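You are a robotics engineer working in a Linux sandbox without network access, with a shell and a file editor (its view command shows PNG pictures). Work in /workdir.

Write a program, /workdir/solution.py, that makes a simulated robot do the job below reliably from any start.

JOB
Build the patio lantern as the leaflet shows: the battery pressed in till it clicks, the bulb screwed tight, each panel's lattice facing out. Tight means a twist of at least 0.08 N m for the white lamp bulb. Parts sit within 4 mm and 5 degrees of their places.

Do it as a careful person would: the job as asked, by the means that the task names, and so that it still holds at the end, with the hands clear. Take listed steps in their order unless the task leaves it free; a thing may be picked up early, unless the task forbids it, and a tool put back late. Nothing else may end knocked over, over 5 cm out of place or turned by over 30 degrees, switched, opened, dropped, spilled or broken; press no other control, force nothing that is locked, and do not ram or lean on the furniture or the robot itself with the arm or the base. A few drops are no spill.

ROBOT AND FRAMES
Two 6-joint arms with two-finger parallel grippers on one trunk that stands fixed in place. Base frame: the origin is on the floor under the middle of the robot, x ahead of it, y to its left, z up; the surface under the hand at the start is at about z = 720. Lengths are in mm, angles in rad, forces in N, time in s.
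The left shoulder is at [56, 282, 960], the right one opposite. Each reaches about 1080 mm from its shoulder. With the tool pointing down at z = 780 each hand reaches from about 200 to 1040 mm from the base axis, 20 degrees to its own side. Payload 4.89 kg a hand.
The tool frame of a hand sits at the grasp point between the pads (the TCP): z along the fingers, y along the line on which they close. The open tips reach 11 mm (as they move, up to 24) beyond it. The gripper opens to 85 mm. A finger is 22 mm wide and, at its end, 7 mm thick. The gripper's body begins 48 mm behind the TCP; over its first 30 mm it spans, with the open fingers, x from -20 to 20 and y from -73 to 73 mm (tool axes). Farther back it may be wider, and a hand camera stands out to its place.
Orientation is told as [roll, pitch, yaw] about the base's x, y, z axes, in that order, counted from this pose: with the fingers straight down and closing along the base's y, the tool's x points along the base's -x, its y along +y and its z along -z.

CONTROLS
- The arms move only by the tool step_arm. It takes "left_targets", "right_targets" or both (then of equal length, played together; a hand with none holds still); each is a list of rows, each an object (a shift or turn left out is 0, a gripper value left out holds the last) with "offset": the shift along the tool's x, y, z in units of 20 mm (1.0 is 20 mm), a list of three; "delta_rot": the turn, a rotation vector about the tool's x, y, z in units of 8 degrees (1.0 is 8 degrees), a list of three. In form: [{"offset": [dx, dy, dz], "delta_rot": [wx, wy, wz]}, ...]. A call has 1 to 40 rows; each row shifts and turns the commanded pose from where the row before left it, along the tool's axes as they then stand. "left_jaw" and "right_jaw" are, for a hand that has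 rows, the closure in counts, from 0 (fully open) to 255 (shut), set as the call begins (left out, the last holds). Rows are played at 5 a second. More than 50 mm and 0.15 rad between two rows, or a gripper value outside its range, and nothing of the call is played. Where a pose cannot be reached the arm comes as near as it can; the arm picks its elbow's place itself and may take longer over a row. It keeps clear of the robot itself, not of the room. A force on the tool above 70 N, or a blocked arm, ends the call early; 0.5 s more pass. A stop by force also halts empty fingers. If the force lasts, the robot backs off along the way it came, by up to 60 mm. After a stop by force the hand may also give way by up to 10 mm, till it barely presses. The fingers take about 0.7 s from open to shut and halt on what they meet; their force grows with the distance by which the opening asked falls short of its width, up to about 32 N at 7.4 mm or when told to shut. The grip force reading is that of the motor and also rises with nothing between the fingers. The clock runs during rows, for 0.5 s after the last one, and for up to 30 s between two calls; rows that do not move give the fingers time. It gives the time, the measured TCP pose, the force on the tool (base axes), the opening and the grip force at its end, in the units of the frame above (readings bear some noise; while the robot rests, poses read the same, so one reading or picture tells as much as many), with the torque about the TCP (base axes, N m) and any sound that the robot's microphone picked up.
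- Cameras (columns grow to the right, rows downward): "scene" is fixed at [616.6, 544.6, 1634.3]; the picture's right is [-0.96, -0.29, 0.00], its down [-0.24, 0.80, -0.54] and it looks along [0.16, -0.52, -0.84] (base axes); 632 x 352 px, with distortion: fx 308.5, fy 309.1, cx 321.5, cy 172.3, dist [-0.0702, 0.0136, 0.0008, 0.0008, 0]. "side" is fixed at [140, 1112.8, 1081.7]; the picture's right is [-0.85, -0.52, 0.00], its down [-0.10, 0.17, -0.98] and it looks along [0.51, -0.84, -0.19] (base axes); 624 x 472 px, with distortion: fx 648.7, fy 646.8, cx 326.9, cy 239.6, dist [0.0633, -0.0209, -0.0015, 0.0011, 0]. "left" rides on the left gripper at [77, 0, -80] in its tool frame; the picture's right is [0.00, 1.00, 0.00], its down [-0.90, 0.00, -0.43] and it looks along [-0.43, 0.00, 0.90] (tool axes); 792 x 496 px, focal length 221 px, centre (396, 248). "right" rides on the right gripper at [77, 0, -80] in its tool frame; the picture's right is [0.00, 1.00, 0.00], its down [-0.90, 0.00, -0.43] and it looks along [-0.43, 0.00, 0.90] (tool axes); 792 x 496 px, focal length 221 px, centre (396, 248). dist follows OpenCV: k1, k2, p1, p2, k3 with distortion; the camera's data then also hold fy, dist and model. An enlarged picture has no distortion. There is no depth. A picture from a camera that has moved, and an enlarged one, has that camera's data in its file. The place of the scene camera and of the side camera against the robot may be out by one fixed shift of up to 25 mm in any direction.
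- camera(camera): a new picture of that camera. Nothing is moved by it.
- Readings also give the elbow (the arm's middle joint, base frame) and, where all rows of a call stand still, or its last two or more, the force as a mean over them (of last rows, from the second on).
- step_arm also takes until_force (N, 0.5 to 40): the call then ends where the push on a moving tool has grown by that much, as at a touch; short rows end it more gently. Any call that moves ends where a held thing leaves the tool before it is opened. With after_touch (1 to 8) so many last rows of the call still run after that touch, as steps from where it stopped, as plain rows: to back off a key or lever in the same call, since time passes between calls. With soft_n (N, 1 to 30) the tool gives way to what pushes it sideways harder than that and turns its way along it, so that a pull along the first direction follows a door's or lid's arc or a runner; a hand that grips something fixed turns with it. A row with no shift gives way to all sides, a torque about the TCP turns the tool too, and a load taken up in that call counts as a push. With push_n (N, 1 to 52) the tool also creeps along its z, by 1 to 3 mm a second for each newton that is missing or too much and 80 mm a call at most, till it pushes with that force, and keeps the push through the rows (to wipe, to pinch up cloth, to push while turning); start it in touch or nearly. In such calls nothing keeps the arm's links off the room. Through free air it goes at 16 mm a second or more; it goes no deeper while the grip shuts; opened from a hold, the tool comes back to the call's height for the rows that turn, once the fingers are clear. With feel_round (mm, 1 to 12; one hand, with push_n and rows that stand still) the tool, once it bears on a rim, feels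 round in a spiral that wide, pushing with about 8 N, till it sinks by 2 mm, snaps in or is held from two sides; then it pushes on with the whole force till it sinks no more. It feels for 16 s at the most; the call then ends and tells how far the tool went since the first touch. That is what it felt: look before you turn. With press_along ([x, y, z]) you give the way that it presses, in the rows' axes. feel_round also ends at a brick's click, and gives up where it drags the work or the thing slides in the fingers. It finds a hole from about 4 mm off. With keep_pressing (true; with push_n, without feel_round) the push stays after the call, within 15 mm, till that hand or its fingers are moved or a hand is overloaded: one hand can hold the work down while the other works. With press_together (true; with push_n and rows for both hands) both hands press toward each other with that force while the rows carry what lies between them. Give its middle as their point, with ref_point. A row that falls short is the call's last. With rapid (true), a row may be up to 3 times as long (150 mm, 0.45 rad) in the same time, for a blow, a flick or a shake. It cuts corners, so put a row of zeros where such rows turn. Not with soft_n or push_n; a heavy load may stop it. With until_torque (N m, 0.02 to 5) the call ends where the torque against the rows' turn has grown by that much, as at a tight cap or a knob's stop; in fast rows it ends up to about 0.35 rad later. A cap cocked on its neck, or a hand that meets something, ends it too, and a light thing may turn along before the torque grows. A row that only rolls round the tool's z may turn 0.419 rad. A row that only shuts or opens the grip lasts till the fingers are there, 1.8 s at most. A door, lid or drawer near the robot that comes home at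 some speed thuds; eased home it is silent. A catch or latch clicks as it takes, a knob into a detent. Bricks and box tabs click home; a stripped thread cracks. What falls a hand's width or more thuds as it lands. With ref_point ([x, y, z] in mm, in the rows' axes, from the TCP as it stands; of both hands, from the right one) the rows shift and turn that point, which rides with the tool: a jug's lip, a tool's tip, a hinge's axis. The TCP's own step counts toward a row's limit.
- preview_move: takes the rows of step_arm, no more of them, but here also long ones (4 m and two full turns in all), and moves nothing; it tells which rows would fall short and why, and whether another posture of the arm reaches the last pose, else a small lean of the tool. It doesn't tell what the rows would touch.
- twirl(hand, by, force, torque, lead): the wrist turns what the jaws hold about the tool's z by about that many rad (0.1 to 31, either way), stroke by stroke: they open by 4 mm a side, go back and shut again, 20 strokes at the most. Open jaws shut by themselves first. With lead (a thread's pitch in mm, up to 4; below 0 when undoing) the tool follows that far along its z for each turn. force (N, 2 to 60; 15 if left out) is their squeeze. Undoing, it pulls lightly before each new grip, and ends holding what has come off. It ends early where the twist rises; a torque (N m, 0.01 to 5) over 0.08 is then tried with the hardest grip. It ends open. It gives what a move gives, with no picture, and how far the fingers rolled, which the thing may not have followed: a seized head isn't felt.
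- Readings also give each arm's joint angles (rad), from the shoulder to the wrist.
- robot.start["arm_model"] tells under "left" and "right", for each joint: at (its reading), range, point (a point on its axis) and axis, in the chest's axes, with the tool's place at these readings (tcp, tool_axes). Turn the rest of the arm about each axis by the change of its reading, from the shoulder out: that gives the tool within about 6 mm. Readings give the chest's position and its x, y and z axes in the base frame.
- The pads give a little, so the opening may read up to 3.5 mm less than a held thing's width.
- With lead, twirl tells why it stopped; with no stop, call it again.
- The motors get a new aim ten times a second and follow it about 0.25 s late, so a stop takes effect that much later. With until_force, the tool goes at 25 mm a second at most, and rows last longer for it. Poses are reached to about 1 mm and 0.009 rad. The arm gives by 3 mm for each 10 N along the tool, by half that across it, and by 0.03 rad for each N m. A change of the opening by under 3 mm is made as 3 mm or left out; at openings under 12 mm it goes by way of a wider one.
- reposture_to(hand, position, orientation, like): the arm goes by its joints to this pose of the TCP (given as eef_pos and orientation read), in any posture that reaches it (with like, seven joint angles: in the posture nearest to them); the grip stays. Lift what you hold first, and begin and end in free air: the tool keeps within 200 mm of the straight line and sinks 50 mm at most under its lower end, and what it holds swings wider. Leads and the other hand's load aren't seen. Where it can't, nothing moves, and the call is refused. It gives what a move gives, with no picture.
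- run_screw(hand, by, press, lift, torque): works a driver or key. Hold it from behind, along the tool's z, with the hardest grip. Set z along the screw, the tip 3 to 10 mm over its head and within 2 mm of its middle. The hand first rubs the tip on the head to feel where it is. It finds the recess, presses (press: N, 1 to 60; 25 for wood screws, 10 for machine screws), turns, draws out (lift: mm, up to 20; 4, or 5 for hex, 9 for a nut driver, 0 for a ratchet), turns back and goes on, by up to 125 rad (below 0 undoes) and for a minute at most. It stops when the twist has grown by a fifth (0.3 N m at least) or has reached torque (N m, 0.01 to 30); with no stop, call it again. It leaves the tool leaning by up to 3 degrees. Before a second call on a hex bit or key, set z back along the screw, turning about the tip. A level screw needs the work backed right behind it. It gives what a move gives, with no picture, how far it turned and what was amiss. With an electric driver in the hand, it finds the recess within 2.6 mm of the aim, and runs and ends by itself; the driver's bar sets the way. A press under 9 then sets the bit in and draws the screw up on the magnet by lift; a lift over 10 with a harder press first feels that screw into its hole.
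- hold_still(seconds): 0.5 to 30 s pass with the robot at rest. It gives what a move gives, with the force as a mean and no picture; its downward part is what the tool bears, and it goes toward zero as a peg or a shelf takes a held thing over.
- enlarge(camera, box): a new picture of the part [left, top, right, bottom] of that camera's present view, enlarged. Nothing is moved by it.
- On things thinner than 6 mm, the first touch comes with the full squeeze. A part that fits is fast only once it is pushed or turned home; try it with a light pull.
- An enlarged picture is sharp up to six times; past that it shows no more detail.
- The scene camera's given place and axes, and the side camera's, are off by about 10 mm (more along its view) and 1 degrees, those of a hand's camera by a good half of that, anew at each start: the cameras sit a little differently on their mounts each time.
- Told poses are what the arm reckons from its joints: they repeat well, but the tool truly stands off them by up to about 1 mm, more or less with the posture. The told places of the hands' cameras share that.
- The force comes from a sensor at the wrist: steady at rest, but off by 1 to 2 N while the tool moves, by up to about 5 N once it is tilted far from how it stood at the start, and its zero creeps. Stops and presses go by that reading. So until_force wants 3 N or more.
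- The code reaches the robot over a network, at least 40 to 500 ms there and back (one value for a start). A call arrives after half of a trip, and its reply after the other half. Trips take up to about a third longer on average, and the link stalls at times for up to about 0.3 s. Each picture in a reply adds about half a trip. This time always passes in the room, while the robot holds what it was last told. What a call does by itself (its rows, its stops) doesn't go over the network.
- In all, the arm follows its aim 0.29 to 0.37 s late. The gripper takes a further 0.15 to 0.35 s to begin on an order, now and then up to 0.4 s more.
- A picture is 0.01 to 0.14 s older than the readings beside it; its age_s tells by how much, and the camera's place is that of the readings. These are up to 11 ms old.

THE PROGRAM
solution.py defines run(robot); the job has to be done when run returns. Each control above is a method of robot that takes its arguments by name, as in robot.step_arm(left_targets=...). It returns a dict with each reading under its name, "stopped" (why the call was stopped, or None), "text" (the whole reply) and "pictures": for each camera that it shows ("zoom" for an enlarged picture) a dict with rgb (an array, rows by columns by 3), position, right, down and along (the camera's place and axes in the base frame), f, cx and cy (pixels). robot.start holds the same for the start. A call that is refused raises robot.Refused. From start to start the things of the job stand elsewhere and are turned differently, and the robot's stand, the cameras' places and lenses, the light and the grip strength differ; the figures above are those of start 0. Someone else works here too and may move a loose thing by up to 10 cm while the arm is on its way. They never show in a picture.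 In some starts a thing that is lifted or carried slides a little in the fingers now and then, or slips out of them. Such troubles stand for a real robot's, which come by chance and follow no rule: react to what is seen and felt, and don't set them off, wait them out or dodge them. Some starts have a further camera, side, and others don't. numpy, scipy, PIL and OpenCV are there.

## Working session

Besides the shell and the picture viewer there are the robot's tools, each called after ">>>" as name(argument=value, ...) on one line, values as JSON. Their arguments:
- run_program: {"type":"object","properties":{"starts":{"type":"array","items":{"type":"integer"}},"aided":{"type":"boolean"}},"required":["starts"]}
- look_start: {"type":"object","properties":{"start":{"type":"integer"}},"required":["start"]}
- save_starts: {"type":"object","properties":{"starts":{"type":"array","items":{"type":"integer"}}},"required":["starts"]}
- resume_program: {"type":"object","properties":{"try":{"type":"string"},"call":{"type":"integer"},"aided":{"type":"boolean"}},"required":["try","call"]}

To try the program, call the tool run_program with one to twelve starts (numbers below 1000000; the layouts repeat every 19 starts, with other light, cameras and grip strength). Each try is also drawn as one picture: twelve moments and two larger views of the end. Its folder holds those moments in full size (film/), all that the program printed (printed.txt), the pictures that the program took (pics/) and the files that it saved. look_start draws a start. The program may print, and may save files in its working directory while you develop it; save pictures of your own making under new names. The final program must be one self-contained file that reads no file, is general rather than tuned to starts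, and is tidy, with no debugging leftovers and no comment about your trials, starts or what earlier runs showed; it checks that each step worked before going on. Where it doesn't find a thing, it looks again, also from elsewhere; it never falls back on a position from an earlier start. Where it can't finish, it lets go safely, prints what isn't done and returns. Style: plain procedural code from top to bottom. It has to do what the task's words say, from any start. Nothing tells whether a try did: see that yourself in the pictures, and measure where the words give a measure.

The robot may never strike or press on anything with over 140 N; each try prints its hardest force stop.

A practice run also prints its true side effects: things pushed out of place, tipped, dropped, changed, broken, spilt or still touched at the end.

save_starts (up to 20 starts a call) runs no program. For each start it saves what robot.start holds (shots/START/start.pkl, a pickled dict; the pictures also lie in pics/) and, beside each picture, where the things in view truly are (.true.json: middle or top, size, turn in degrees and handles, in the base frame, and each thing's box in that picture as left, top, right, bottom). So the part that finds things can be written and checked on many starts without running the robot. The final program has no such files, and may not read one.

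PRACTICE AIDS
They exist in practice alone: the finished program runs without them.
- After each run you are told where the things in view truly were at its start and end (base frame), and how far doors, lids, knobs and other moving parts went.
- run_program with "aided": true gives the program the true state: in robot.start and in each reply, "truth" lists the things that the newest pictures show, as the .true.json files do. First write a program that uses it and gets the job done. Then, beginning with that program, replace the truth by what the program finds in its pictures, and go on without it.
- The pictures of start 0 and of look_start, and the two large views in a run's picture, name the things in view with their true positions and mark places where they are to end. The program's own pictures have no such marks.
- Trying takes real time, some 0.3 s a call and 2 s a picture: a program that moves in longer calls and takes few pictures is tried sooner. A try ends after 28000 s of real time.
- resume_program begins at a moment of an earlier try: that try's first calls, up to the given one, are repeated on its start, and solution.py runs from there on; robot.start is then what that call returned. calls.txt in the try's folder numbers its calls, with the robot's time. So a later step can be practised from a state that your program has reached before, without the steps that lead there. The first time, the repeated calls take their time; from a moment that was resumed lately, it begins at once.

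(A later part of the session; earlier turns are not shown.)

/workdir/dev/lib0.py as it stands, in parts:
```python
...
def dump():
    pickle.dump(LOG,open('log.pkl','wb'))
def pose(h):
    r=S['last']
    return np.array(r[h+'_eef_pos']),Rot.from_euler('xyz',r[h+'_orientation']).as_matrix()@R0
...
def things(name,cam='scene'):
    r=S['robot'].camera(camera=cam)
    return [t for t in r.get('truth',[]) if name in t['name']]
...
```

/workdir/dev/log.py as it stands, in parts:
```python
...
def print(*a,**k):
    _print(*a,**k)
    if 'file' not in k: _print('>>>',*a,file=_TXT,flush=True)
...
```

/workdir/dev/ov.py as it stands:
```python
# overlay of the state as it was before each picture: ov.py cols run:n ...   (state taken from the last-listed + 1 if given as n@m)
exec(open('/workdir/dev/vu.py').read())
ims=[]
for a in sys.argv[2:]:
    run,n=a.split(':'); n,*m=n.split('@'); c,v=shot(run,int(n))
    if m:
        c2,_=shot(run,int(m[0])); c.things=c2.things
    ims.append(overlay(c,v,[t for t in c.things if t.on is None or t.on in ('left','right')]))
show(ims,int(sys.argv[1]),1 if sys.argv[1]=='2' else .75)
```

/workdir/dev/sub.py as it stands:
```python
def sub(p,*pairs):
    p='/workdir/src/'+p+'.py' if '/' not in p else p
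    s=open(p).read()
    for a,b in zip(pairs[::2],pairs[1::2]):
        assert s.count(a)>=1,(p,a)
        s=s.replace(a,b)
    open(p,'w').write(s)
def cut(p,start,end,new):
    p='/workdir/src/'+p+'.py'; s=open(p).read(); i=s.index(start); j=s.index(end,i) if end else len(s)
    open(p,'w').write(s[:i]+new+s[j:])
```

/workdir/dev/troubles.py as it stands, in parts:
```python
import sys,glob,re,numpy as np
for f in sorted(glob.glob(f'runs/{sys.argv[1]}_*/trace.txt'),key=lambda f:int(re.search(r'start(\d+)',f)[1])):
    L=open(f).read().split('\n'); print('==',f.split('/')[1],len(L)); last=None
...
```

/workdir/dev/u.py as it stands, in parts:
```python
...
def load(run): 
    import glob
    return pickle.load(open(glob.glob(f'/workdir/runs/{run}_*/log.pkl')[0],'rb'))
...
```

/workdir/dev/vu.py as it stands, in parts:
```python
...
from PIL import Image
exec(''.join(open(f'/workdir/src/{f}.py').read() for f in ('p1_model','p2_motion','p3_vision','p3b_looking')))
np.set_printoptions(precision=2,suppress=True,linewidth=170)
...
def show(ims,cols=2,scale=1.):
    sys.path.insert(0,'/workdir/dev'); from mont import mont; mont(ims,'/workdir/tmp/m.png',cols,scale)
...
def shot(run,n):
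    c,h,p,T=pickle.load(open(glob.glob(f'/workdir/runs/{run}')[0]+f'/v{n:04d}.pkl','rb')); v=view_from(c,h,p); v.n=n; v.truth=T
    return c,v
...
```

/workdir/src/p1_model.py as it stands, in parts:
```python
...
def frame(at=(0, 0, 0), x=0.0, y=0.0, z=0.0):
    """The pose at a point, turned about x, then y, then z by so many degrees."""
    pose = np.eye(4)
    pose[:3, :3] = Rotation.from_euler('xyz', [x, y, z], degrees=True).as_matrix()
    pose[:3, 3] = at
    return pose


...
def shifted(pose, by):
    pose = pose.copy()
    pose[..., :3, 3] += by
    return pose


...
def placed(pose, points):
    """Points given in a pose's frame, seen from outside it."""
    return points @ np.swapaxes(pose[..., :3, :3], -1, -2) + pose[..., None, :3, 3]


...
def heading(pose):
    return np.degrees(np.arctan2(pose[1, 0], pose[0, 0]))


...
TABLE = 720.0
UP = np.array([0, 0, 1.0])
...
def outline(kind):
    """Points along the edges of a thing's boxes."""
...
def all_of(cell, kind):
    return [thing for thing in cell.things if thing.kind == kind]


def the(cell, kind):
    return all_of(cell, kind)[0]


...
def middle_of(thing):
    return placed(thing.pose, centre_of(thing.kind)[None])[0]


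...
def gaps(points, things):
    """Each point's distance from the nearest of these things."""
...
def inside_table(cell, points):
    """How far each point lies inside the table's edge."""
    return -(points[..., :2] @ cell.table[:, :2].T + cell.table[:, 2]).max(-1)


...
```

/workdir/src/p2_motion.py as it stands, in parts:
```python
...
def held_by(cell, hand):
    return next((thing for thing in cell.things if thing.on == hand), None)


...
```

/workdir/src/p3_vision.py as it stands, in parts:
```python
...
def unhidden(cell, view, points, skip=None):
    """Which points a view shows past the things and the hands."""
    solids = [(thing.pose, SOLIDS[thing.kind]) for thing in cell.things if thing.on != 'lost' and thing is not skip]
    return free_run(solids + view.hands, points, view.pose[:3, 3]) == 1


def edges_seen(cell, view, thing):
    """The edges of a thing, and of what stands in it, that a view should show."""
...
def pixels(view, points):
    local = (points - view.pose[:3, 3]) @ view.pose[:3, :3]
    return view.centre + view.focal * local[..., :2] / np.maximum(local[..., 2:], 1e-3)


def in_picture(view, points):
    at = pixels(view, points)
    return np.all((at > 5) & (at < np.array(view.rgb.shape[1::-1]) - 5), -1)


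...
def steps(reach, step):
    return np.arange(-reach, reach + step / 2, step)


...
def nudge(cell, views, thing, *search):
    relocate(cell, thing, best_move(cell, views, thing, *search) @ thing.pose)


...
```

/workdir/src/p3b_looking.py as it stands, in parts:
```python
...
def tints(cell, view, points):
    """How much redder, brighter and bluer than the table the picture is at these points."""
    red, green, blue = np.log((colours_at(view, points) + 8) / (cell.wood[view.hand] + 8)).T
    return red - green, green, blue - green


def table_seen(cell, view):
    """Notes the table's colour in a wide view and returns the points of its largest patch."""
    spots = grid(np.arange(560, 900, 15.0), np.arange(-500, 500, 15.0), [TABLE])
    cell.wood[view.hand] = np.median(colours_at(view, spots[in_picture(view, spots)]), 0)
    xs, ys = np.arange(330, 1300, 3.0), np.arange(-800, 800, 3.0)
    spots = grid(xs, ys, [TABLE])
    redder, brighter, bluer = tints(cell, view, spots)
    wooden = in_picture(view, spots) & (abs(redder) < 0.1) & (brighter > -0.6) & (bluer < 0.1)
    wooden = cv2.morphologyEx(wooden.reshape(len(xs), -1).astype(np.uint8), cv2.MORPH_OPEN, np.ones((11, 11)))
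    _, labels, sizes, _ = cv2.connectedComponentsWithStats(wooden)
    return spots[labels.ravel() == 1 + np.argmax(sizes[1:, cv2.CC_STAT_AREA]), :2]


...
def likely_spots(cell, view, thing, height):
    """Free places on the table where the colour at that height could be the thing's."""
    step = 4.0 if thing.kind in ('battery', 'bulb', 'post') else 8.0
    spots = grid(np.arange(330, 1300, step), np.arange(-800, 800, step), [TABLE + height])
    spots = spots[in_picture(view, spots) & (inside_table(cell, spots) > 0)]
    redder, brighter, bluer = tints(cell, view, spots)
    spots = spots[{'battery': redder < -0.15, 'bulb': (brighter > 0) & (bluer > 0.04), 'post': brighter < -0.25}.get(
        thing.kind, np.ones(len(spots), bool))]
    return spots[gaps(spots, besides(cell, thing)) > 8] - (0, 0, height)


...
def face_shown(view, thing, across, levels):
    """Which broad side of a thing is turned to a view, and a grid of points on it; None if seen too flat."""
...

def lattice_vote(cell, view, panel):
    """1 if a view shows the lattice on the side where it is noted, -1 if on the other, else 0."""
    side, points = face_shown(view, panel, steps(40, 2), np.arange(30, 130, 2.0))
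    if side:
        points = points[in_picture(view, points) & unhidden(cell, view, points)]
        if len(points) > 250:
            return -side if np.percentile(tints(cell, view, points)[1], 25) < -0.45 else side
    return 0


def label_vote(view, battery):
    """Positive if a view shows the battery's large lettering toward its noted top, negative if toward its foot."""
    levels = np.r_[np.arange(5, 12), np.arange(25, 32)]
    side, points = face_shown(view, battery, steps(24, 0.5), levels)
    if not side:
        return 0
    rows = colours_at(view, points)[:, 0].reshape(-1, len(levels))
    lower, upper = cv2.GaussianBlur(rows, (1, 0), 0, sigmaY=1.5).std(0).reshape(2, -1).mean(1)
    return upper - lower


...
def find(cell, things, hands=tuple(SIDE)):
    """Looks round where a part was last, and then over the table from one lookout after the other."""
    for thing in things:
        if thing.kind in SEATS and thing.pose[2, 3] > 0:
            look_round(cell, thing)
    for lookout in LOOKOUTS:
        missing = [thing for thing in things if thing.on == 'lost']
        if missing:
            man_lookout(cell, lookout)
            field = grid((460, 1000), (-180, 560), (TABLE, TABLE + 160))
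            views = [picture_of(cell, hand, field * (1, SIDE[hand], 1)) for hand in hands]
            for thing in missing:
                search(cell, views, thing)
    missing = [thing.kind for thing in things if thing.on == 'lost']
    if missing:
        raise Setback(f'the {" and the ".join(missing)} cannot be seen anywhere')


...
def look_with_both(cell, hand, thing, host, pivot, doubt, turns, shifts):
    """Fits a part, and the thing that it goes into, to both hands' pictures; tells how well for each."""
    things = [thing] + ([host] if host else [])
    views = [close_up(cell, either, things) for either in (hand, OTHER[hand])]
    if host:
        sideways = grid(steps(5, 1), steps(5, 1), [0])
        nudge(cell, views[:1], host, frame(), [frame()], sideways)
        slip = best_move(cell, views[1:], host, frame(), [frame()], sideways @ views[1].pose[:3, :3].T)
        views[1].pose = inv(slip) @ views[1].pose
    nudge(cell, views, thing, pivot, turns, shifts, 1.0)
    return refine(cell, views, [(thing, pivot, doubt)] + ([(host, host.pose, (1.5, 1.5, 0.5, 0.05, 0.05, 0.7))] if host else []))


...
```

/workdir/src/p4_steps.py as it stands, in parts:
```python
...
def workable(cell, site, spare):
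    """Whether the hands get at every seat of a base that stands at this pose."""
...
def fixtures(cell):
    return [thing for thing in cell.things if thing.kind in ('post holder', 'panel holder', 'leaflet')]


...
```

View /workdir/tmp/m.png

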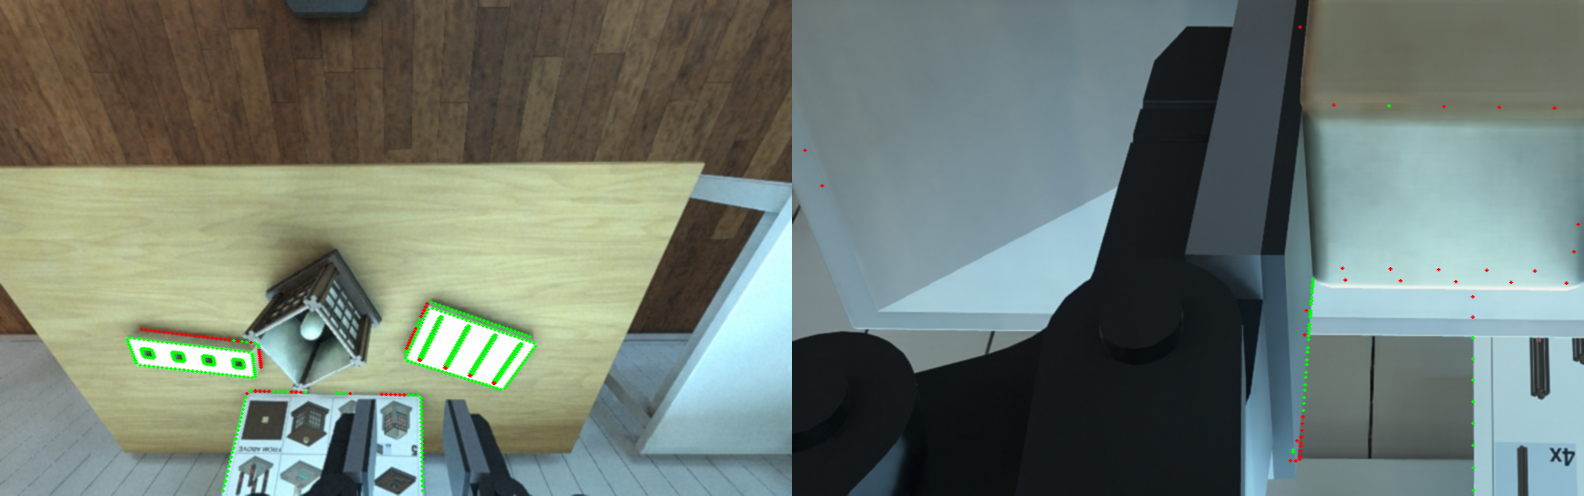

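```bash
cd /workdir && grep "table \[" runs/017_start7/trace.txt; tail -32 runs/017_start7/trace.txt | head -20; ls runs/017_start7/v0*.pkl | tail -2; cat > dev/t_site.py <<'E'
exec(open('/workdir/dev/vu.py').read()); exec(open('/workdir/src/p4_steps.py').read())
f=sorted(glob.glob('runs/017_start7/v0*.pkl'))[-1]; c,v=shot('017_start7',int(f[-8:-4]))
for t in c.things:
    if t.on=='lost': t.on=None
b=the(c,'base')
for t in c.things[:7]: print(t.kind,t.pose[:3,3],heading(t.pose))
for dy in range(90,-91,-30):
    row=''
    for dx in range(-240,31,15):
        s=shifted(b.pose,(dx,dy,0)); rim=placed(s,outline('base'))
        row+=f"{int(gaps(rim,fixtures(c)).min()):3d}{'w' if workable(c,s,.14) else 'v' if workable(c,s,.06) else '.'}{'t' if inside_table(c,rim).min()>14 else '.'} "
    print(dy,row)
E
python3 dev/t_site.py
```

```text
      table [[504.0, -293.0], [534.0, -293.0], [738.0, -245.0], [1212.0, 262.0], [1209.0, 640.0], [1179.0, 676.0], [1050.0, 682.0], [585.0, 688.0], [516.0, 676.0], [507.0, 298.0]]
      table [[513.0, 673.0], [513.0, -296.0], [543.0, -296.0], [744.0, -236.0], [1209.0, 277.0], [1209.0, 646.0], [1185.0, 670.0], [834.0, 679.0], [585.0, 679.0]]
  bulb d=[ 0.8 -0.4  0. ] yaw=2.0 tilt=90.0/90
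  post d=[-0.8 -1.2 -0.1] yaw=-0.0 tilt=0.0/0
  post d=[-0.8 -1.2 -0.1] yaw=-0.0 tilt=0.0/0
  post d=[ 0.2 -1.2 -0.1] yaw=-0.0 tilt=0.0/0
  post d=[-0.9 60.8 -0.1] yaw=-0.0 tilt=0.0/0
  panel d=[ 1.  -0.5  0.3] yaw=0.1 tilt=3.0/3
  panel d=[ 1.4 -0.6  0.3] yaw=0.1 tilt=3.0/3
  panel d=[ 0.7 -0.7  0.3] yaw=-179.9 tilt=3.0/3
  panel d=[ 1.1 -0.7  0.3] yaw=-179.9 tilt=3.0/3
>>> Setback: there is no place for the base from which the lantern can be built.
63 t=140 r get_clear 2  [ 850.5 -199.8 1096.6] F [-0.7  0.7 -0.4] o 85.3  
>>> Setback: there is no place for the base from which the lantern can be built.
64 t=146 r get_clear 2  [ 849.5 -200.3 1133.1] F [ 0.   0.8 -1.3] o 85.3  
>>> Setback: there is no place for the base from which the lantern can be built.
65 t=151 r get_clear 2  [ 849.9 -200.1 1169. ] F [-0.3  1.  -1.6] o 85.3  
>>> Setback: there is no place for the base from which the lantern can be built.
66 t=157 r get_clear 2  [ 842.3 -202.8 1204.7] F [-0.9  0.8 -1.5] o 85.3  
>>> Setback: there is no place for the base from which the lantern can be built.
67 t=163 r get_clear 3  [ 819.  -209.1 1241.1] F [-0.2  0.  -0.7] o 85.3  
>>> Setback: there is no place for the base from which the lantern can be built.
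runs/017_start7/v0061.pkl
runs/017_start7/v0062.pkl
base [798.58  31.48 719.85] 74.98445045559798
leaflet [923.27  39.75 719.93] -1.3988044184876771
panel holder [750.42 305.67 719.93] 15.109523430200044
post holder [ 793.69 -160.15  719.89] 0.963884819480619
roof [1007.42  166.28  720.  ] -1.4477972889153778
battery [590.57 315.63 730.97] -32.76269854038966
bulb [615.77 402.81 738.01] -116.9767921324677
90  54..  40..  25..  11..   0..   0.t   0.t   0.t   0.t   0.t   0.t   0.t   0.t   0.t   0.t   0.t   0.t   0.t   0.t 
60  63..  49..  36..  26..  22..  18.t  14.t  10.t   6.t   3.t   3.t   0.t   0.t   0.t   0.t   0.t   0.t   0.t   0.t 
30  79v.  68v.  60v.  54..  50..  46.t  43.t  33.t  20.t   5.t   0.t   0.t   0.t   0.t   0.t   0.t   4.t   8.t   0.t 
0 101v.  93v.  87v.  83v.  69v.  54vt  40vt  26.t  11.t   0.t   0.t   0.t   0.t   0.t   0.t   0.t   0.t   0.t   0.. 
-30 119w. 104w.  90w.  75v.  61v.  47vt  33vt  18vt   3vt   0vt   0.t   0.t   0.t   0.t   0.t   0.t   0..   0..   0.. 
-60 111w.  97w.  82w.  68w.  53w.  39wt  25vt  10vt   0vt   0vt   0vt   0vt   0vt   0.t   0..   0..   0..   0..   0.. 
-90 104w.  89w.  74w.  60w.  46w.  31wt  16wt   3wt   0wt   0vt   0vt   0vt   0..   0..   0..   0..   0..   0..   0.. 
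```

```bash
cd /workdir && grep -n "enlarge\|camera {\|vote\|cand" runs/017_start7/trace.txt | sed -n '/^[0-9]*:4[4-9] /,$p' | cut -c1-120 | awk '!/cand/ || $(NF-0)!=""' | grep -v "cand.* 0\.[0-4]" | head -90;  ls runs/017_start7/v0*.pkl | tr '\n' ' '
```

```text
84:45 survey/map_table/map_table camera {'camera': 'left'}
85:46 survey/map_table/map_table camera {'camera': 'right'}
89:49 survey/find/picture_of enlarge {'camera': 'left', 'box': [102, 0, 664, 352]}
90:50 survey/find/picture_of enlarge {'camera': 'right', 'box': [126, 0, 688, 352]}
91:      cand 49 leaflet 0.77 d=[-0.4 -0.9  0. ] yaw=-1.8 tilt=30.0/0
92:      cand 49 leaflet 0.74 d=[13.2  2.7  0. ] yaw=2.7 tilt=30.0/0
97:      cand 50 leaflet 0.68 d=[ 2.5 -2.4  0. ] yaw=-0.8 tilt=30.0/0
98:      cand 50 leaflet 0.71 d=[16.1 11.1 -0. ] yaw=-1.6 tilt=30.0/0
99:      cand 50 leaflet 0.68 d=[ 2.6 -2.4 -0. ] yaw=-0.8 tilt=30.0/0
102:      cand 50 leaflet 0.79 d=[198.  137.3   0. ] yaw=-2.2 tilt=30.0/0
103:51 search/close_up/picture_of enlarge {'camera': 'left', 'box': [220, 240, 427, 369]}
104:      cand 51 leaflet 0.82 d=[-1.8 -0.6 -0.1] yaw=-0.4 tilt=30.0/0
105:      cand 49 panel holder 0.93 d=[ 1.7 -0.2 -0. ] yaw=0.1 tilt=0.0/0
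106:      cand 49 panel holder 0.70 d=[ 17.2 -58.1  -0. ] yaw=0.2 tilt=0.0/0
107:      cand 49 panel holder 0.66 d=[10.4  2.5  0. ] yaw=1.4 tilt=0.0/0
108:      cand 49 panel holder 0.69 d=[-14.   57.8  -0. ] yaw=0.3 tilt=0.0/0
111:      cand 50 panel holder 0.83 d=[ 2.8  1.4 -0. ] yaw=-0.6 tilt=0.0/0
112:      cand 50 panel holder 0.65 d=[ 18.1 -57.   -0. ] yaw=-0.4 tilt=0.0/0
114:      cand 50 panel holder 0.56 d=[12.1 15.9 -0. ] yaw=1.3 tilt=0.0/0
116:      cand 50 panel holder 0.51 d=[  34.9 -115.5   -0. ] yaw=0.9 tilt=0.0/0
117:52 search/close_up/picture_of enlarge {'camera': 'left', 'box': [349, 151, 517, 256]}
118:      cand 52 panel holder 0.94 d=[ 1.4 -0.3 -0.1] yaw=0.1 tilt=0.0/0
119:      vote 52 11 0
120:      vote 49 11 0
121:      vote 50 11 1.0
122:      vote 52 12 0
123:      vote 49 12 0
124:      vote 50 12 1.0
125:      vote 52 13 0
126:      vote 49 13 0
127:      vote 50 13 -1.0
128:      vote 52 14 0
129:      vote 49 14 0
130:      vote 50 14 -1.0
136:      cand 49 post holder 0.55 d=[236.4 369.6   0. ] yaw=-4.5 tilt=0.0/0
137:      cand 50 post holder 0.64 d=[-2.9 61.1 -0. ] yaw=-0.1 tilt=0.0/0
143:53 search/close_up/picture_of enlarge {'camera': 'right', 'box': [349, 180, 481, 263]}
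144:      cand 53 post holder 0.71 d=[-2.3 60.8 -0.1] yaw=-0.0 tilt=0.0/0
148:      cand 49 roof 0.55 d=[341.8 447.4  -0. ] yaw=-6.8 tilt=0.0/0
149:      cand 49 roof 0.64 d=[517.6 940.6   0. ] yaw=-36.1 tilt=0.0/0
150:      cand 49 roof 0.56 d=[515.8 640.8  -0. ] yaw=12.3 tilt=0.0/0
152:      cand 50 roof 0.50 d=[354.9 473.    0. ] yaw=25.4 tilt=0.0/0
157:54 search/close_up/picture_of enlarge {'camera': 'left', 'box': [446, 262, 578, 345]}
159:55 search/close_up/picture_of enlarge {'camera': 'left', 'box': [366, 261, 498, 344]}
164:      cand 49 battery 0.95 d=[ 1.1 -0.9  0. ] yaw=-179.9 tilt=90.0/90
171:      cand 50 battery 0.56 d=[290.    8.8   7. ] yaw=22.5 tilt=0.0/90
173:56 search/close_up/picture_of enlarge {'camera': 'right', 'box': [557, 82, 689, 164]}
174:      cand 56 battery 1.00 d=[ 1.8  0.5 -0. ] yaw=-179.8 tilt=90.0/90
175:      cand 49 bulb 0.97 d=[ 0.8 -0.3  0. ] yaw=2.5 tilt=90.0/90
176:      cand 49 bulb 0.54 d=[-16.9  -7.6  19. ] yaw=34.0 tilt=0.0/90
177:      cand 49 bulb 0.50 d=[ 13.2 -22.1  19. ] yaw=-177.3 tilt=0.0/90
178:      cand 49 bulb 0.72 d=[   3.  -133.9   19. ] yaw=-37.1 tilt=0.0/90
179:      cand 49 bulb 0.55 d=[ 215.3 -169.8   19. ] yaw=-15.7 tilt=0.0/90
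180:      cand 49 bulb 0.60 d=[ 444.  -183.6    0. ] yaw=-149.8 tilt=90.0/90
187:57 search/close_up/picture_of enlarge {'camera': 'left', 'box': [428, 84, 560, 167]}
188:      cand 57 bulb 0.84 d=[ 0.8 -0.4  0. ] yaw=2.0 tilt=90.0/90
191:60 survey/find/picture_of enlarge {'camera': 'left', 'box': [0, 0, 792, 496]}
192:61 survey/find/picture_of enlarge {'camera': 'right', 'box': [0, 0, 792, 496]}
193:      cand 60 roof 0.80 d=[370.9 444.    0. ] yaw=11.5 tilt=0.0/0
194:      cand 60 roof 0.92 d=[371.4 466.3   0. ] yaw=11.6 tilt=0.0/0
195:      cand 60 roof 0.88 d=[368.4 353.7   0. ] yaw=11.5 tilt=0.0/0
198:      cand 60 roof 0.80 d=[454.1 483.   -0. ] yaw=19.2 tilt=0.0/0
199:      cand 61 roof 0.80 d=[371.2 450.4   0. ] yaw=11.1 tilt=0.0/0
200:      cand 61 roof 0.80 d=[369.4 392.4   0. ] yaw=11.2 tilt=0.0/0
201:      cand 61 roof 0.58 d=[ 93.8 461.1   0. ] yaw=26.0 tilt=0.0/0
202:      cand 61 roof 0.84 d=[368.4 362.6   0. ] yaw=11.2 tilt=0.0/0
205:62 search/close_up/picture_of enlarge {'camera': 'left', 'box': [302, 182, 447, 272]}
206:      cand 62 roof 0.88 d=[367.8 464.7   0. ] yaw=11.6 tilt=0.0/0
runs/017_start7/v0003.pkl runs/017_start7/v0004.pkl runs/017_start7/v0007.pkl runs/017_start7/v0008.pkl runs/017_start7/v0011.pkl runs/017_start7/v0013.pkl runs/017_start7/v0015.pkl runs/017_start7/v0017.pkl runs/017_start7/v0019.pkl runs/017_start7/v0021.pkl runs/017_start7/v0025.pkl runs/017_start7/v0026.pkl runs/017_start7/v0030.pkl runs/017_start7/v0032.pkl runs/017_start7/v0034.pkl runs/017_start7/v0036.pkl runs/017_start7/v0038.pkl runs/017_start7/v0040.pkl runs/017_start7/v0045.pkl runs/017_start7/v0046.pkl runs/017_start7/v0049.pkl runs/017_start7/v0050.pkl runs/017_start7/v0051.pkl runs/017_start7/v0052.pkl runs/017_start7/v0053.pkl runs/017_start7/v0054.pkl runs/017_start7/v0055.pkl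 runs/017_start7/v0056.pkl runs/017_start7/v0057.pkl runs/017_start7/v0060.pkl runs/017_start7/v0061.pkl runs/017_start7/v0062.pkl 
```

```bash
cd /workdir && python3 dev/ov.py 2 017_start7:45@44 2>/dev/null; python3 - <<'E'
exec(open('/workdir/dev/vu.py').read())
show([np.clip(shot('017_start7',n)[1].rgb,0,255).astype(np.uint8) for n in (45,46,50,52)],2)
E
```

```text
(no output)
```

View /workdir/tmp/m.png

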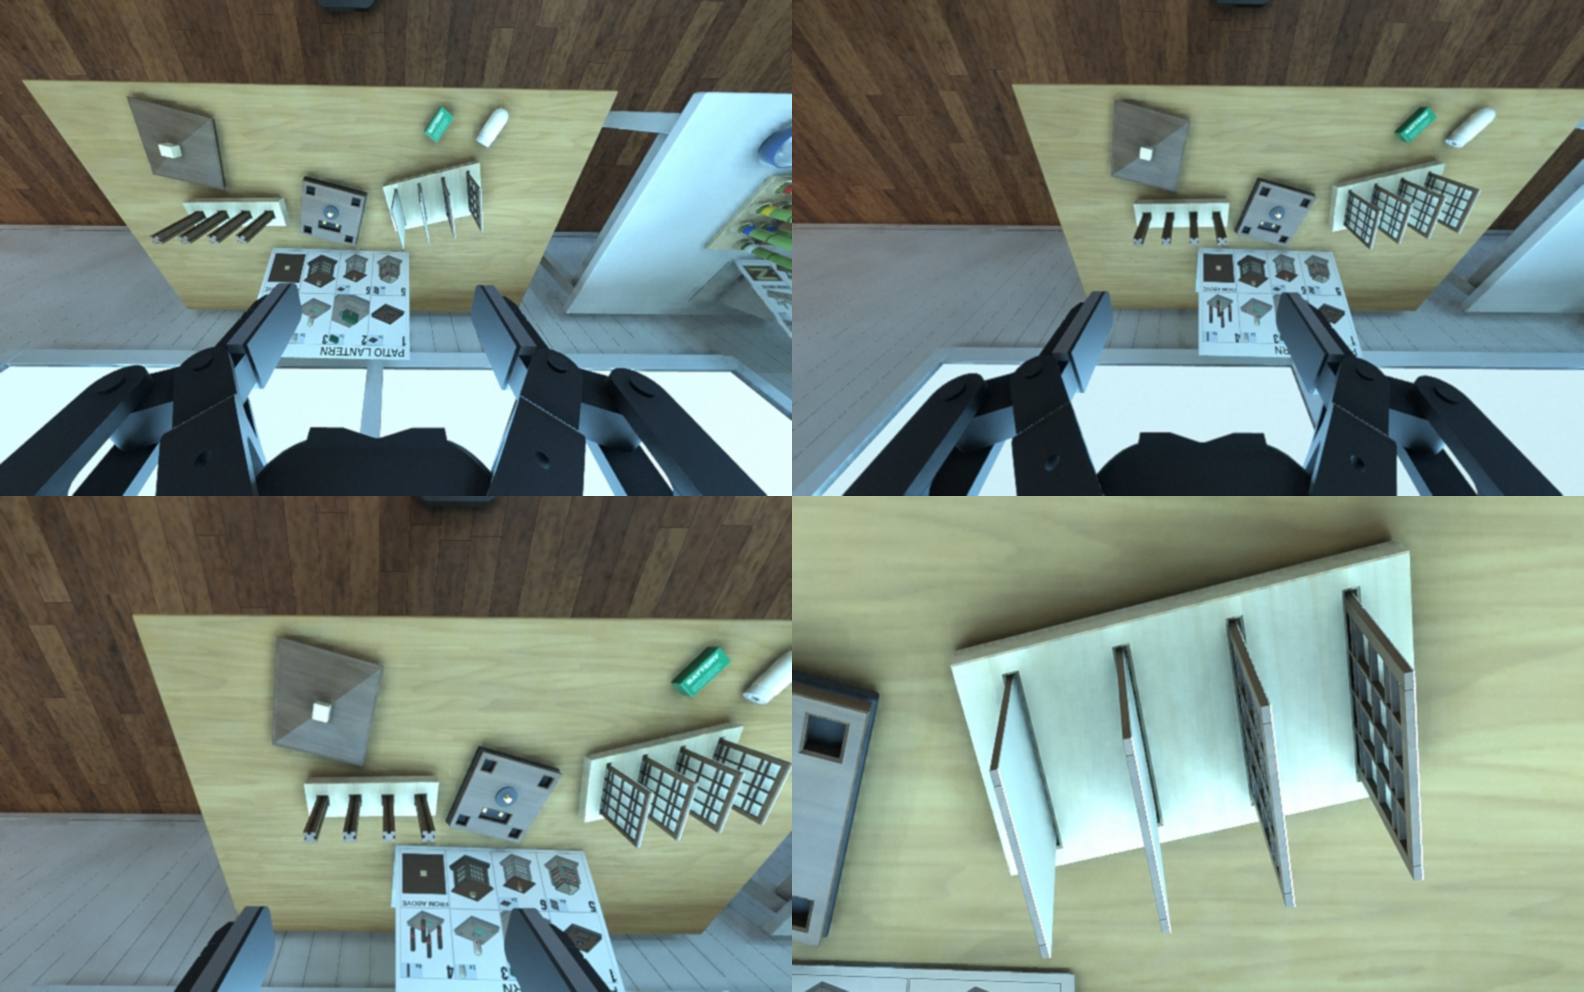

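```bash
cd /workdir && cat > dev/t_vote.py <<'E'
exec(open('/workdir/dev/vu.py').read())
import re
rows=[]
for d in sorted(glob.glob('runs/017_*')):
    R=d.split('/')[1]; txt=open(d+'/trace.txt').read()
    ns={int(n) for n in re.findall(r'vote (\d+) ',txt)}
    for a,b in re.findall(r'fit \[(\d+), (\d+)\] panel',txt): ns|={int(b)}
    for a in re.findall(r'fit \[(\d+)\] panel holder',txt): ns|={int(a)}
    first=min(int(a) for a in re.findall(r'fit \[(\d+)(?:, \d+)?\] (?:battery|bulb)',txt) or [62])
    c0,_=shot(R,first)
    for n in sorted(ns):
        if R=='017_start0' and n>400: continue
        c,v=shot(R,n)
        if n<first: c.things=c0.things
        for p in all_of(c,'panel'):
            if p.on=='lost' or (p.on is not None and not isinstance(p.on,str) and p.on.on=='lost'): continue
            side,pts=face_shown(v,p,steps(40,2),np.arange(30,130,2.))
            if not side: continue
            pts=pts[in_picture(v,pts)&unhidden(c,v,pts)]
            if len(pts)<250: continue
            tr=min(v.truth['lattice panel'],key=lambda t:norm(t['centre']-middle_of(p)))
            flip=np.cos(np.radians(tr['yaw']-heading(p.pose)))<0
            lat=(side<0)!=flip
            g=tints(c,v,pts)[1]; q=np.percentile(g,(15,25,50,85))
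            px=norm(middle_of(p)-v.pose[:3,3])/v.focal
            rows.append((lat,q[3]-q[0],q[1],px,len(pts),int(R[9:]),n,p.number,isinstance(p.on,str)))
rows=np.array(rows,float); pickle.dump(rows,open('tmp/votes.pkl','wb'))
for lat in (1,0):
  for lo,hi in ((0,.9),(.9,9)):
    r=rows[(rows[:,0]==lat)&(rows[:,3]>lo)&(rows[:,3]<hi)]; print('lattice',lat,'res',lo,len(r),'contrast',np.percentile(r[:,1],(0,1,5,50,95,99,100)),'p25',np.percentile(r[:,2],(0,1,5,50,95,99,100)))
r=rows[rows[:,0]==0]; print(r[np.argsort(-r[:,1])[:6]]); r=rows[rows[:,0]==1]; print(r[np.argsort(r[:,1])[:6]])
E
time python3 dev/t_vote.py
```

```text
lattice 1 res 0 204 contrast [0.75 0.84 0.9  1.06 1.27 1.4  1.44] p25 [-1.65 -1.58 -1.32 -0.95 -0.61 -0.32 -0.22]
lattice 1 res 0.9 214 contrast [0.36 0.44 0.54 0.75 1.05 1.14 1.16] p25 [-1.28 -1.21 -0.97 -0.61 -0.38 -0.23 -0.16]
lattice 0 res 0 75 contrast [0.05 0.07 0.07 0.3  0.73 0.8  0.81] p25 [-0.61 -0.57 -0.5  -0.21  0.2   0.24  0.25]
lattice 0 res 0.9 143 contrast [0.   0.   0.01 0.21 0.64 0.8  0.85] p25 [-0.68 -0.65 -0.49 -0.18  0.38  0.44  0.49]
[[   0.      0.85   -0.28    1.04 1718.     12.    341.     13.      0.  ]
 [   0.      0.82   -0.25    1.   1389.     12.    344.     13.      0.  ]
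 [   0.      0.81   -0.49    0.74  464.      1.    372.     13.      0.  ]
 [   0.      0.8    -0.33    0.73  643.      5.    389.     13.      0.  ]
 [   0.      0.78   -0.16    0.74 2030.     12.    327.     13.      0.  ]
 [   0.      0.77   -0.32    0.73 1924.      5.    367.     13.      0.  ]]
[[  1.     0.36  -0.22   1.36 287.    11.   300.    13.     0.  ]
 [  1.     0.38  -0.16   1.32 287.    11.   303.    13.     0.  ]
 [  1.     0.44  -0.53   1.56 250.     2.   338.    14.     0.  ]
 [  1.     0.45  -0.51   1.46 289.     2.   338.    13.     0.  ]
 [  1.     0.46  -0.51   1.5  289.     2.   335.    13.     0.  ]
 [  1.     0.48  -0.48   1.59 250.     2.   335.    14.     0.  ]]
real	0m7.200s
user	0m6.964s
sys	0m0.184s
```

```bash
cd /workdir && python3 - <<'E'
s=open('dev/t_vote.py').read()
s=s.replace("pts=pts[in_picture(v,pts)&unhidden(c,v,pts)]\n            if len(pts)<250: continue","m=(in_picture(v,pts)&unhidden(c,v,pts)).reshape(41,-1)\n            if m.sum()<250: continue")
s=s.replace("g=tints(c,v,pts)[1]; q=np.percentile(g,(15,25,50,85))","g=tints(c,v,pts)[1].reshape(41,-1); G.append((g,m)); q=[0]*4")
s=s.replace("rows=[]","rows=[];G=[]").replace("len(pts),int","m.sum(),int")
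s=s[:s.index("rows=np.array")]+"pickle.dump((np.array(rows,float),G),open('tmp/votes.pkl','wb'))"
open('dev/t_vote.py','w').write(s)
E
python3 dev/t_vote.py; python3 - <<'E'
exec(open('/workdir/dev/vu.py').read())
rows,G=pickle.load(open('tmp/votes.pkl','rb'))
def f1(g,m,k=3):
    d=(g[k:-k]-(g[2*k:]+g[:-2*k])/2); mm=m[k:-k]&m[2*k:]&m[:-2*k]
    e=(g[:,k:-k]-(g[:,2*k:]+g[:,:-2*k])/2); me=m[:,k:-k]&m[:,2*k:]&m[:,:-2*k]
    return np.median(abs(np.r_[d[mm],e[me]]))
def f2(g,m,k=3):
    e=(g[:,k:-k]-(g[:,2*k:]+g[:,:-2*k])/2); me=m[:,k:-k]&m[:,2*k:]&m[:,:-2*k]
    return np.percentile(abs(e[me]),60) if me.sum()>30 else np.nan
for name,f in (('both3',f1),('both4',lambda g,m:f1(g,m,4)),('v3',f2),('v5',lambda g,m:f2(g,m,5))):
    x=np.array([f(*a) for a in G])
    for lat in (1,0): print(name,lat,np.round(np.nanpercentile(x[rows[:,0]==lat],(0,1,5,50,95,99,100)),3).tolist())
E
```

```text
both3 1 [0.082, 0.093, 0.107, 0.213, 0.303, 0.336, 0.371]
both3 0 [0.001, 0.001, 0.002, 0.009, 0.015, 0.02, 0.023]
both4 1 [0.094, 0.121, 0.136, 0.245, 0.34, 0.364, 0.428]
both4 0 [0.001, 0.001, 0.003, 0.011, 0.019, 0.025, 0.03]
v3 1 [0.103, 0.111, 0.127, 0.259, 0.417, 0.475, 0.571]
v3 0 [0.001, 0.001, 0.003, 0.01, 0.018, 0.025, 0.034]
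v5 1 [0.136, 0.143, 0.166, 0.265, 0.417, 0.473, 0.577]
v5 0 [0.001, 0.001, 0.004, 0.014, 0.027, 0.045, 0.059]
```

```bash
cd /workdir && python3 - <<'E'
exec(open('/workdir/dev/sub.py').read())
cut('p3b_looking','def lattice_vote','def label_vote','''def lattice_vote(cell, view, panel):
    """1 if a view shows the lattice on the side where it is noted, -1 if on the other, else 0."""
    side, points = face_shown(view, panel, steps(40, 2), np.arange(36, 124, 2.0))
    if side:
        rows = [points + rise * panel.pose[:3, 2] for rise in (-6, 0, 6)]
        shown = np.all([in_picture(view, row) & unhidden(cell, view, row) for row in rows], 0)
        if shown.sum() > 200:
            below, here, above = [tints(cell, view, row[shown])[1] for row in rows]
            barred = np.percentile(abs(here - (below + above) / 2), 60) > 0.06
            return -side if barred else side
    return 0


''')
sub('p3b_looking',
'''"""Notes the table's colour in a wide view and returns the points of its largest patch."""''','''"""Notes the table's colour in a wide view and returns the points of that colour that join the table's middle."""''',
'''    _, labels, sizes, _ = cv2.connectedComponentsWithStats(wooden)
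    return spots[labels.ravel() == 1 + np.argmax(sizes[1:, cv2.CC_STAT_AREA]), :2]
''','''    labels = cv2.connectedComponents(wooden)[1].ravel()
    middle = (labels > 0) & (abs(spots[:, 0] - 750) < 150) & (abs(spots[:, 1]) < 450)
    return spots[np.isin(labels, labels[middle]), :2]
''',
'''    spots = spots[in_picture(view, spots) & (inside_table(cell, spots) > 0)]
''','''    spots = spots[in_picture(view, spots) & (inside_table(cell, spots) > 0)]
    spots = spots[unhidden(cell, view, spots + 20 * UP)]
''',
"for hand in hands]\n            for thing in missing:","for hand in hands if not held_by(cell, hand)]\n            for thing in missing:",
'''        nudge(cell, views[:1], host, frame(), [frame()], sideways)
''','''        leading = views[0] if len(edges_seen(cell, views[0], host)) > 60 else views[1]
        nudge(cell, [leading], host, frame(), [frame()], sideways)
''')
E
cat > dev/t_table.py <<'E'
exec(open('/workdir/dev/vu.py').read())
import re
ims=[]
for d in sorted(glob.glob(f'runs/{sys.argv[1]}_*')):
    R=d.split('/')[1]; txt=open(d+'/trace.txt').read()
    ns=[int(n) for n in re.findall(r'(\d+) \S*map_table camera',txt)]
    for pair in (ns[:2],ns[-2:]):
        cv=[shot(R,n) for n in pair]; c=cv[1][0]
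        corners=cv2.convexHull(np.float32(np.vstack([table_seen(c,v) for _,v in cv]))); P=cv2.approxPolyDP(corners,3,True)[:,0]
        c.table=ConvexHull(P).equations
        def edge_at(p,dr):
            t=np.arange(0,900,1.); return (p+t[:,None]*dr)[np.argmax(inside_table(c,p+t[:,None]*np.array(dr))<0)]
        print(R,[int(edge_at(np.array([800.,y]),(-1,0))[0]) for y in (-400,0,400)],[int(edge_at(np.array([x,0.]),(0,s))[1]) for s in (-1,1) for x in (600,900)],int(edge_at(np.array([800.,-400]),(1,0))[0]))
    v=cv[0][1]; im=np.clip(v.rgb,0,255).astype(np.uint8).copy(); cv2.polylines(im,[(pixels(v,np.c_[P,np.full(len(P),TABLE)])*8-4).astype(np.int32)],True,(255,0,0),1,cv2.LINE_AA,3); ims.append(im[:340])
show(ims,3,.66)
E
python3 dev/t_table.py 017
```

```text
017_start0 [557, 557, 557] [-567, -570, 702, 699] 1255
017_start0 [562, 559, 558] [-576, -581, 676, 678] 1263
017_start1 [565, 562, 562] [-636, -637, 621, 631] 1287
017_start1 [562, 560, 558] [-624, -626, 629, 629] 1259
017_start10 [506, 506, 506] [-684, -689, 591, 594] 1205
017_start10 [512, 512, 512] [-673, -677, 577, 574] 1206
017_start11 [405, 406, 407] [-569, -572, 689, 691] 1111
017_start11 [411, 412, 413] [-576, -576, 682, 680] 1113
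017_start12 [467, 461, 455] [-689, -684, 589, 591] 1180
017_start12 [464, 464, 464] [-675, -677, 578, 580] 1165
017_start2 [565, 562, 559] [-627, -635, 629, 630] 1274
017_start2 [562, 560, 558] [-624, -629, 629, 632] 1261
017_start4 [508, 505, 504] [-684, -684, 584, 584] 1211
017_start4 [513, 509, 507] [-675, -675, 578, 580] 1208
017_start5 [514, 516, 518] [-735, -740, 529, 525] 1224
017_start5 [513, 510, 512] [-725, -730, 528, 531] 1210
017_start6 [513, 506, 505] [-568, -571, 683, 680] 1216
017_start6 [516, 509, 504] [-576, -575, 681, 688] 1214
017_start7 [498, 503, 509] [-590, -600, 688, 684] 1205
017_start7 [510, 511, 512] [-576, -576, 680, 678] 1207
017_start8 [502, 504, 506] [-670, -674, 582, 579] 1191
017_start8 [513, 511, 511] [-675, -677, 579, 577] 1209
017_start9 [558, 559, 560] [-642, -642, 635, 634] 1272
017_start9 [563, 562, 561] [-625, -630, 626, 628] 1263
```

View /workdir/tmp/m.png

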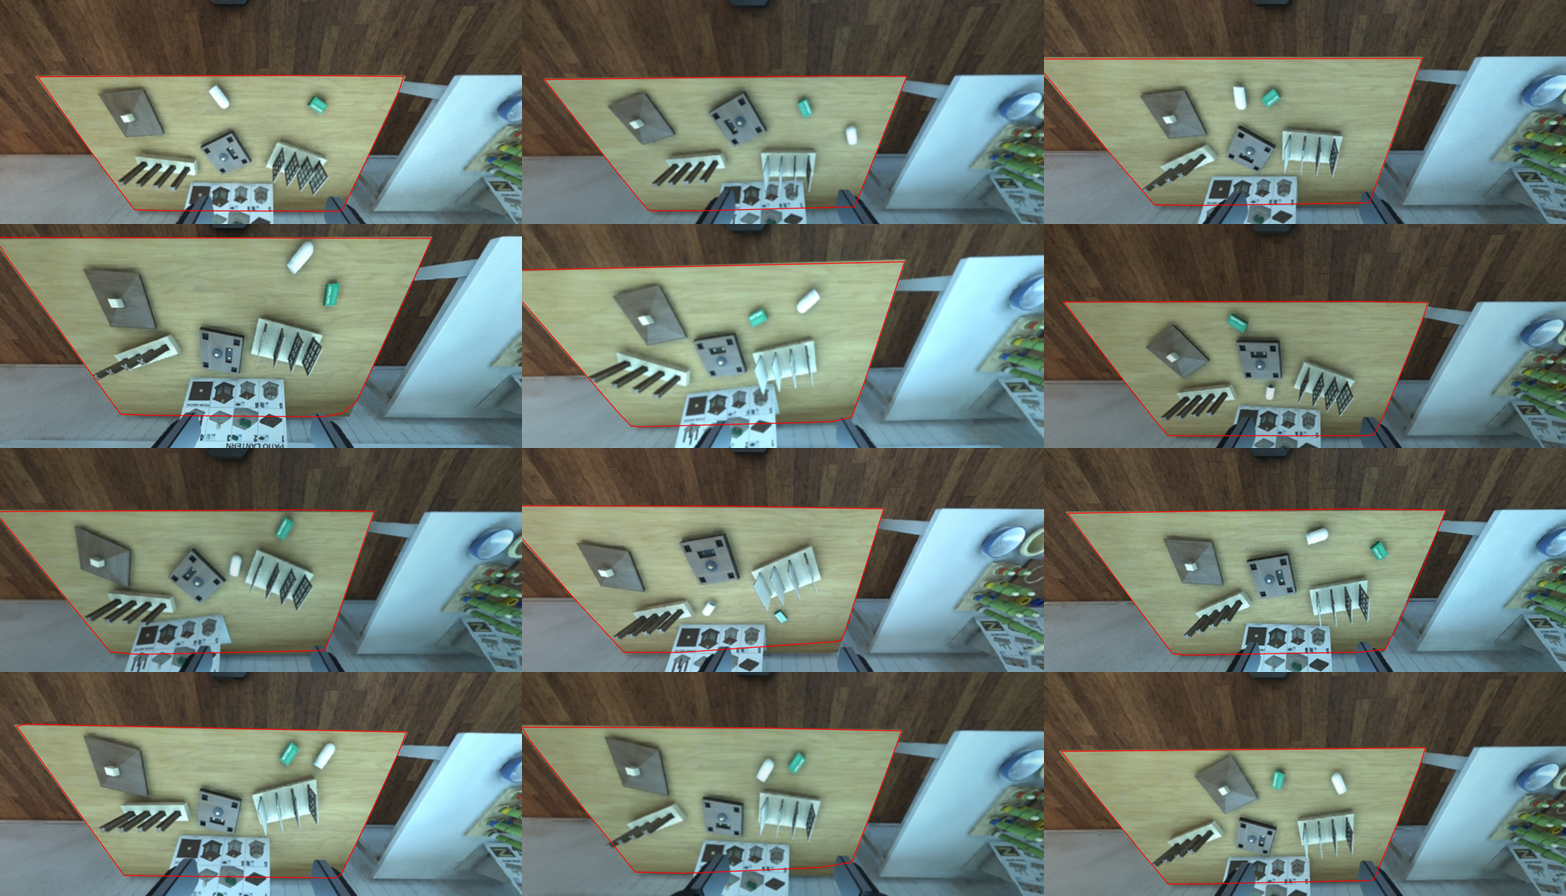

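```bash
cd /workdir && for s in 1 6; do echo == $s; grep -B14 "did not keep" runs/017_start$s/trace.txt | grep "fit\|mount\|>>>" | cut -c1-110; grep -m2 "t mount" runs/017_start$s/trace.txt; done; echo; grep -h -A1 "search/close_up" runs/017_*/trace.txt | grep cand | sed -E 's/ +cand [0-9]+ //' | awk '{k=$1; i=2; if($2=="holder"){k=$1"H"; i=3}; a[k]=a[k]" "$i} END{for(k in a) print k, a[k]}'; grep -h "mount.*worst" runs/017_*/trace.txt | awk '{print $NF}' | sort -n | tail -22 | tr '\n' ' '
```

```text
== 1
      fit [11] base 0.92 d=[ 4.3  0.6 -3.3] yaw=-0.3 tilt=0.3/0
      mount [-0.   1.2 -5.3] [0.18, 0.17, 0.18] worst 0.02
      fit [13] base 0.93 d=[2.5 1.1 0.8] yaw=-0.2 tilt=0.2/0
      mount [-4.   0.9 -5.3] [0.17, 0.49, -0.08] worst 0.30
      fit [15] base 0.79 d=[1.8 1.3 3.5] yaw=0.2 tilt=0.3/0
      mount [-0.5  1.3 -3.3] [0.16, 0.05, 0.28] worst 2.18
      fit [17] base 0.93 d=[ 0.4  1.7 -1.3] yaw=-0.3 tilt=0.4/0
      mount [-2.1  1.9 -3.7] [0.19, 0.33, -0.05] worst 2.65
>>> Setback: the base did not keep still.
left mount [-2.9  2.  -3.8] [0.26, 0.24, 0.27]
right mount [ 5.3 -4.8 -0.1] [0.63, 0.13, 0.15]
== 6
      fit [11] base 1.00 d=[11.8  0.8 -4.4] yaw=-0.2 tilt=0.3/0
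      mount [-0.   1.4 -6.3] [0.13, 0.16, 0.17] worst 0.03
      fit [13] base 0.97 d=[ 4.6 -5.4 -2.4] yaw=-0.2 tilt=0.6/0
      mount [ -5.4  -5.1 -12.7] [0.08, 0.73, -0.31] worst 0.25
      fit [15] base 0.71 d=[2.  3.6 4.6] yaw=0.5 tilt=0.2/0
      mount [ 1.1 -3.6 -9.6] [0.1, -0.16, 0.76] worst 2.67
>>> Setback: the base did not keep still.
      fit [23] base 1.00 d=[-1.6  0.7  0.3] yaw=0.5 tilt=0.1/0
      mount [-0.   1.2 -6.8] [0.11, 0.18, 0.17] worst 0.02
      fit [25] base 0.99 d=[ 4.7 -4.9 -1.1] yaw=-0.1 tilt=0.3/0
      mount [ -1.5  -3.3 -11. ] [0.14, 0.14, 0.2] worst 0.60
      fit [27] base 0.72 d=[1.4 1.4 4.3] yaw=-0.3 tilt=0.4/0
      mount [ 1.6 -3.3 -9.1] [0.15, -0.24, 0.81] worst 2.70
>>> Setback: the base did not keep still.
left mount [ -3.   -3.1 -11.4] [0.26, 0.32, 0.01]
right mount [ 1.1 -5.7 -5.7] [-0.96, -0.14, -0.18]

battery  1.00 1.00 1.00 1.00 0.97 1.00 0.98 0.92 1.00 1.00 1.00 1.00
panelH  0.95 0.91 0.95 0.96 0.92 0.96 0.97 0.92 0.96 0.94 0.93 0.91
base  0.97 1.00 0.89 0.94 0.92 0.96 1.00 0.98 1.00 1.00 0.97 0.99 0.99 0.95 0.94 0.93 0.93 0.99 1.00 1.00 1.00 0.92 0.98 0.98 0.94 0.99 1.00 0.95 1.00
bulb  0.82 0.90 0.93 0.83 0.85 1.00 0.90 0.92 0.80 0.84 0.87 1.00
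leaflet  0.88 0.64 0.88 0.86 0.93 0.93 0.71 0.79 0.74 0.82 0.88 0.55 0.88
roof  0.94 0.92 0.98 1.00 0.94 0.98 0.97 0.96 0.95 0.44 0.31 0.88 1.00 0.96
postH  0.93 0.85 0.91 0.95 0.88 0.83 0.90 0.84 0.90 0.71 0.69 0.93 0.93
0.85 0.86 0.86 0.86 0.87 0.87 0.88 0.91 0.92 0.96 0.97 0.97 0.99 1.01 1.92 1.93 2.18 2.26 2.42 2.65 2.67 2.70 
```

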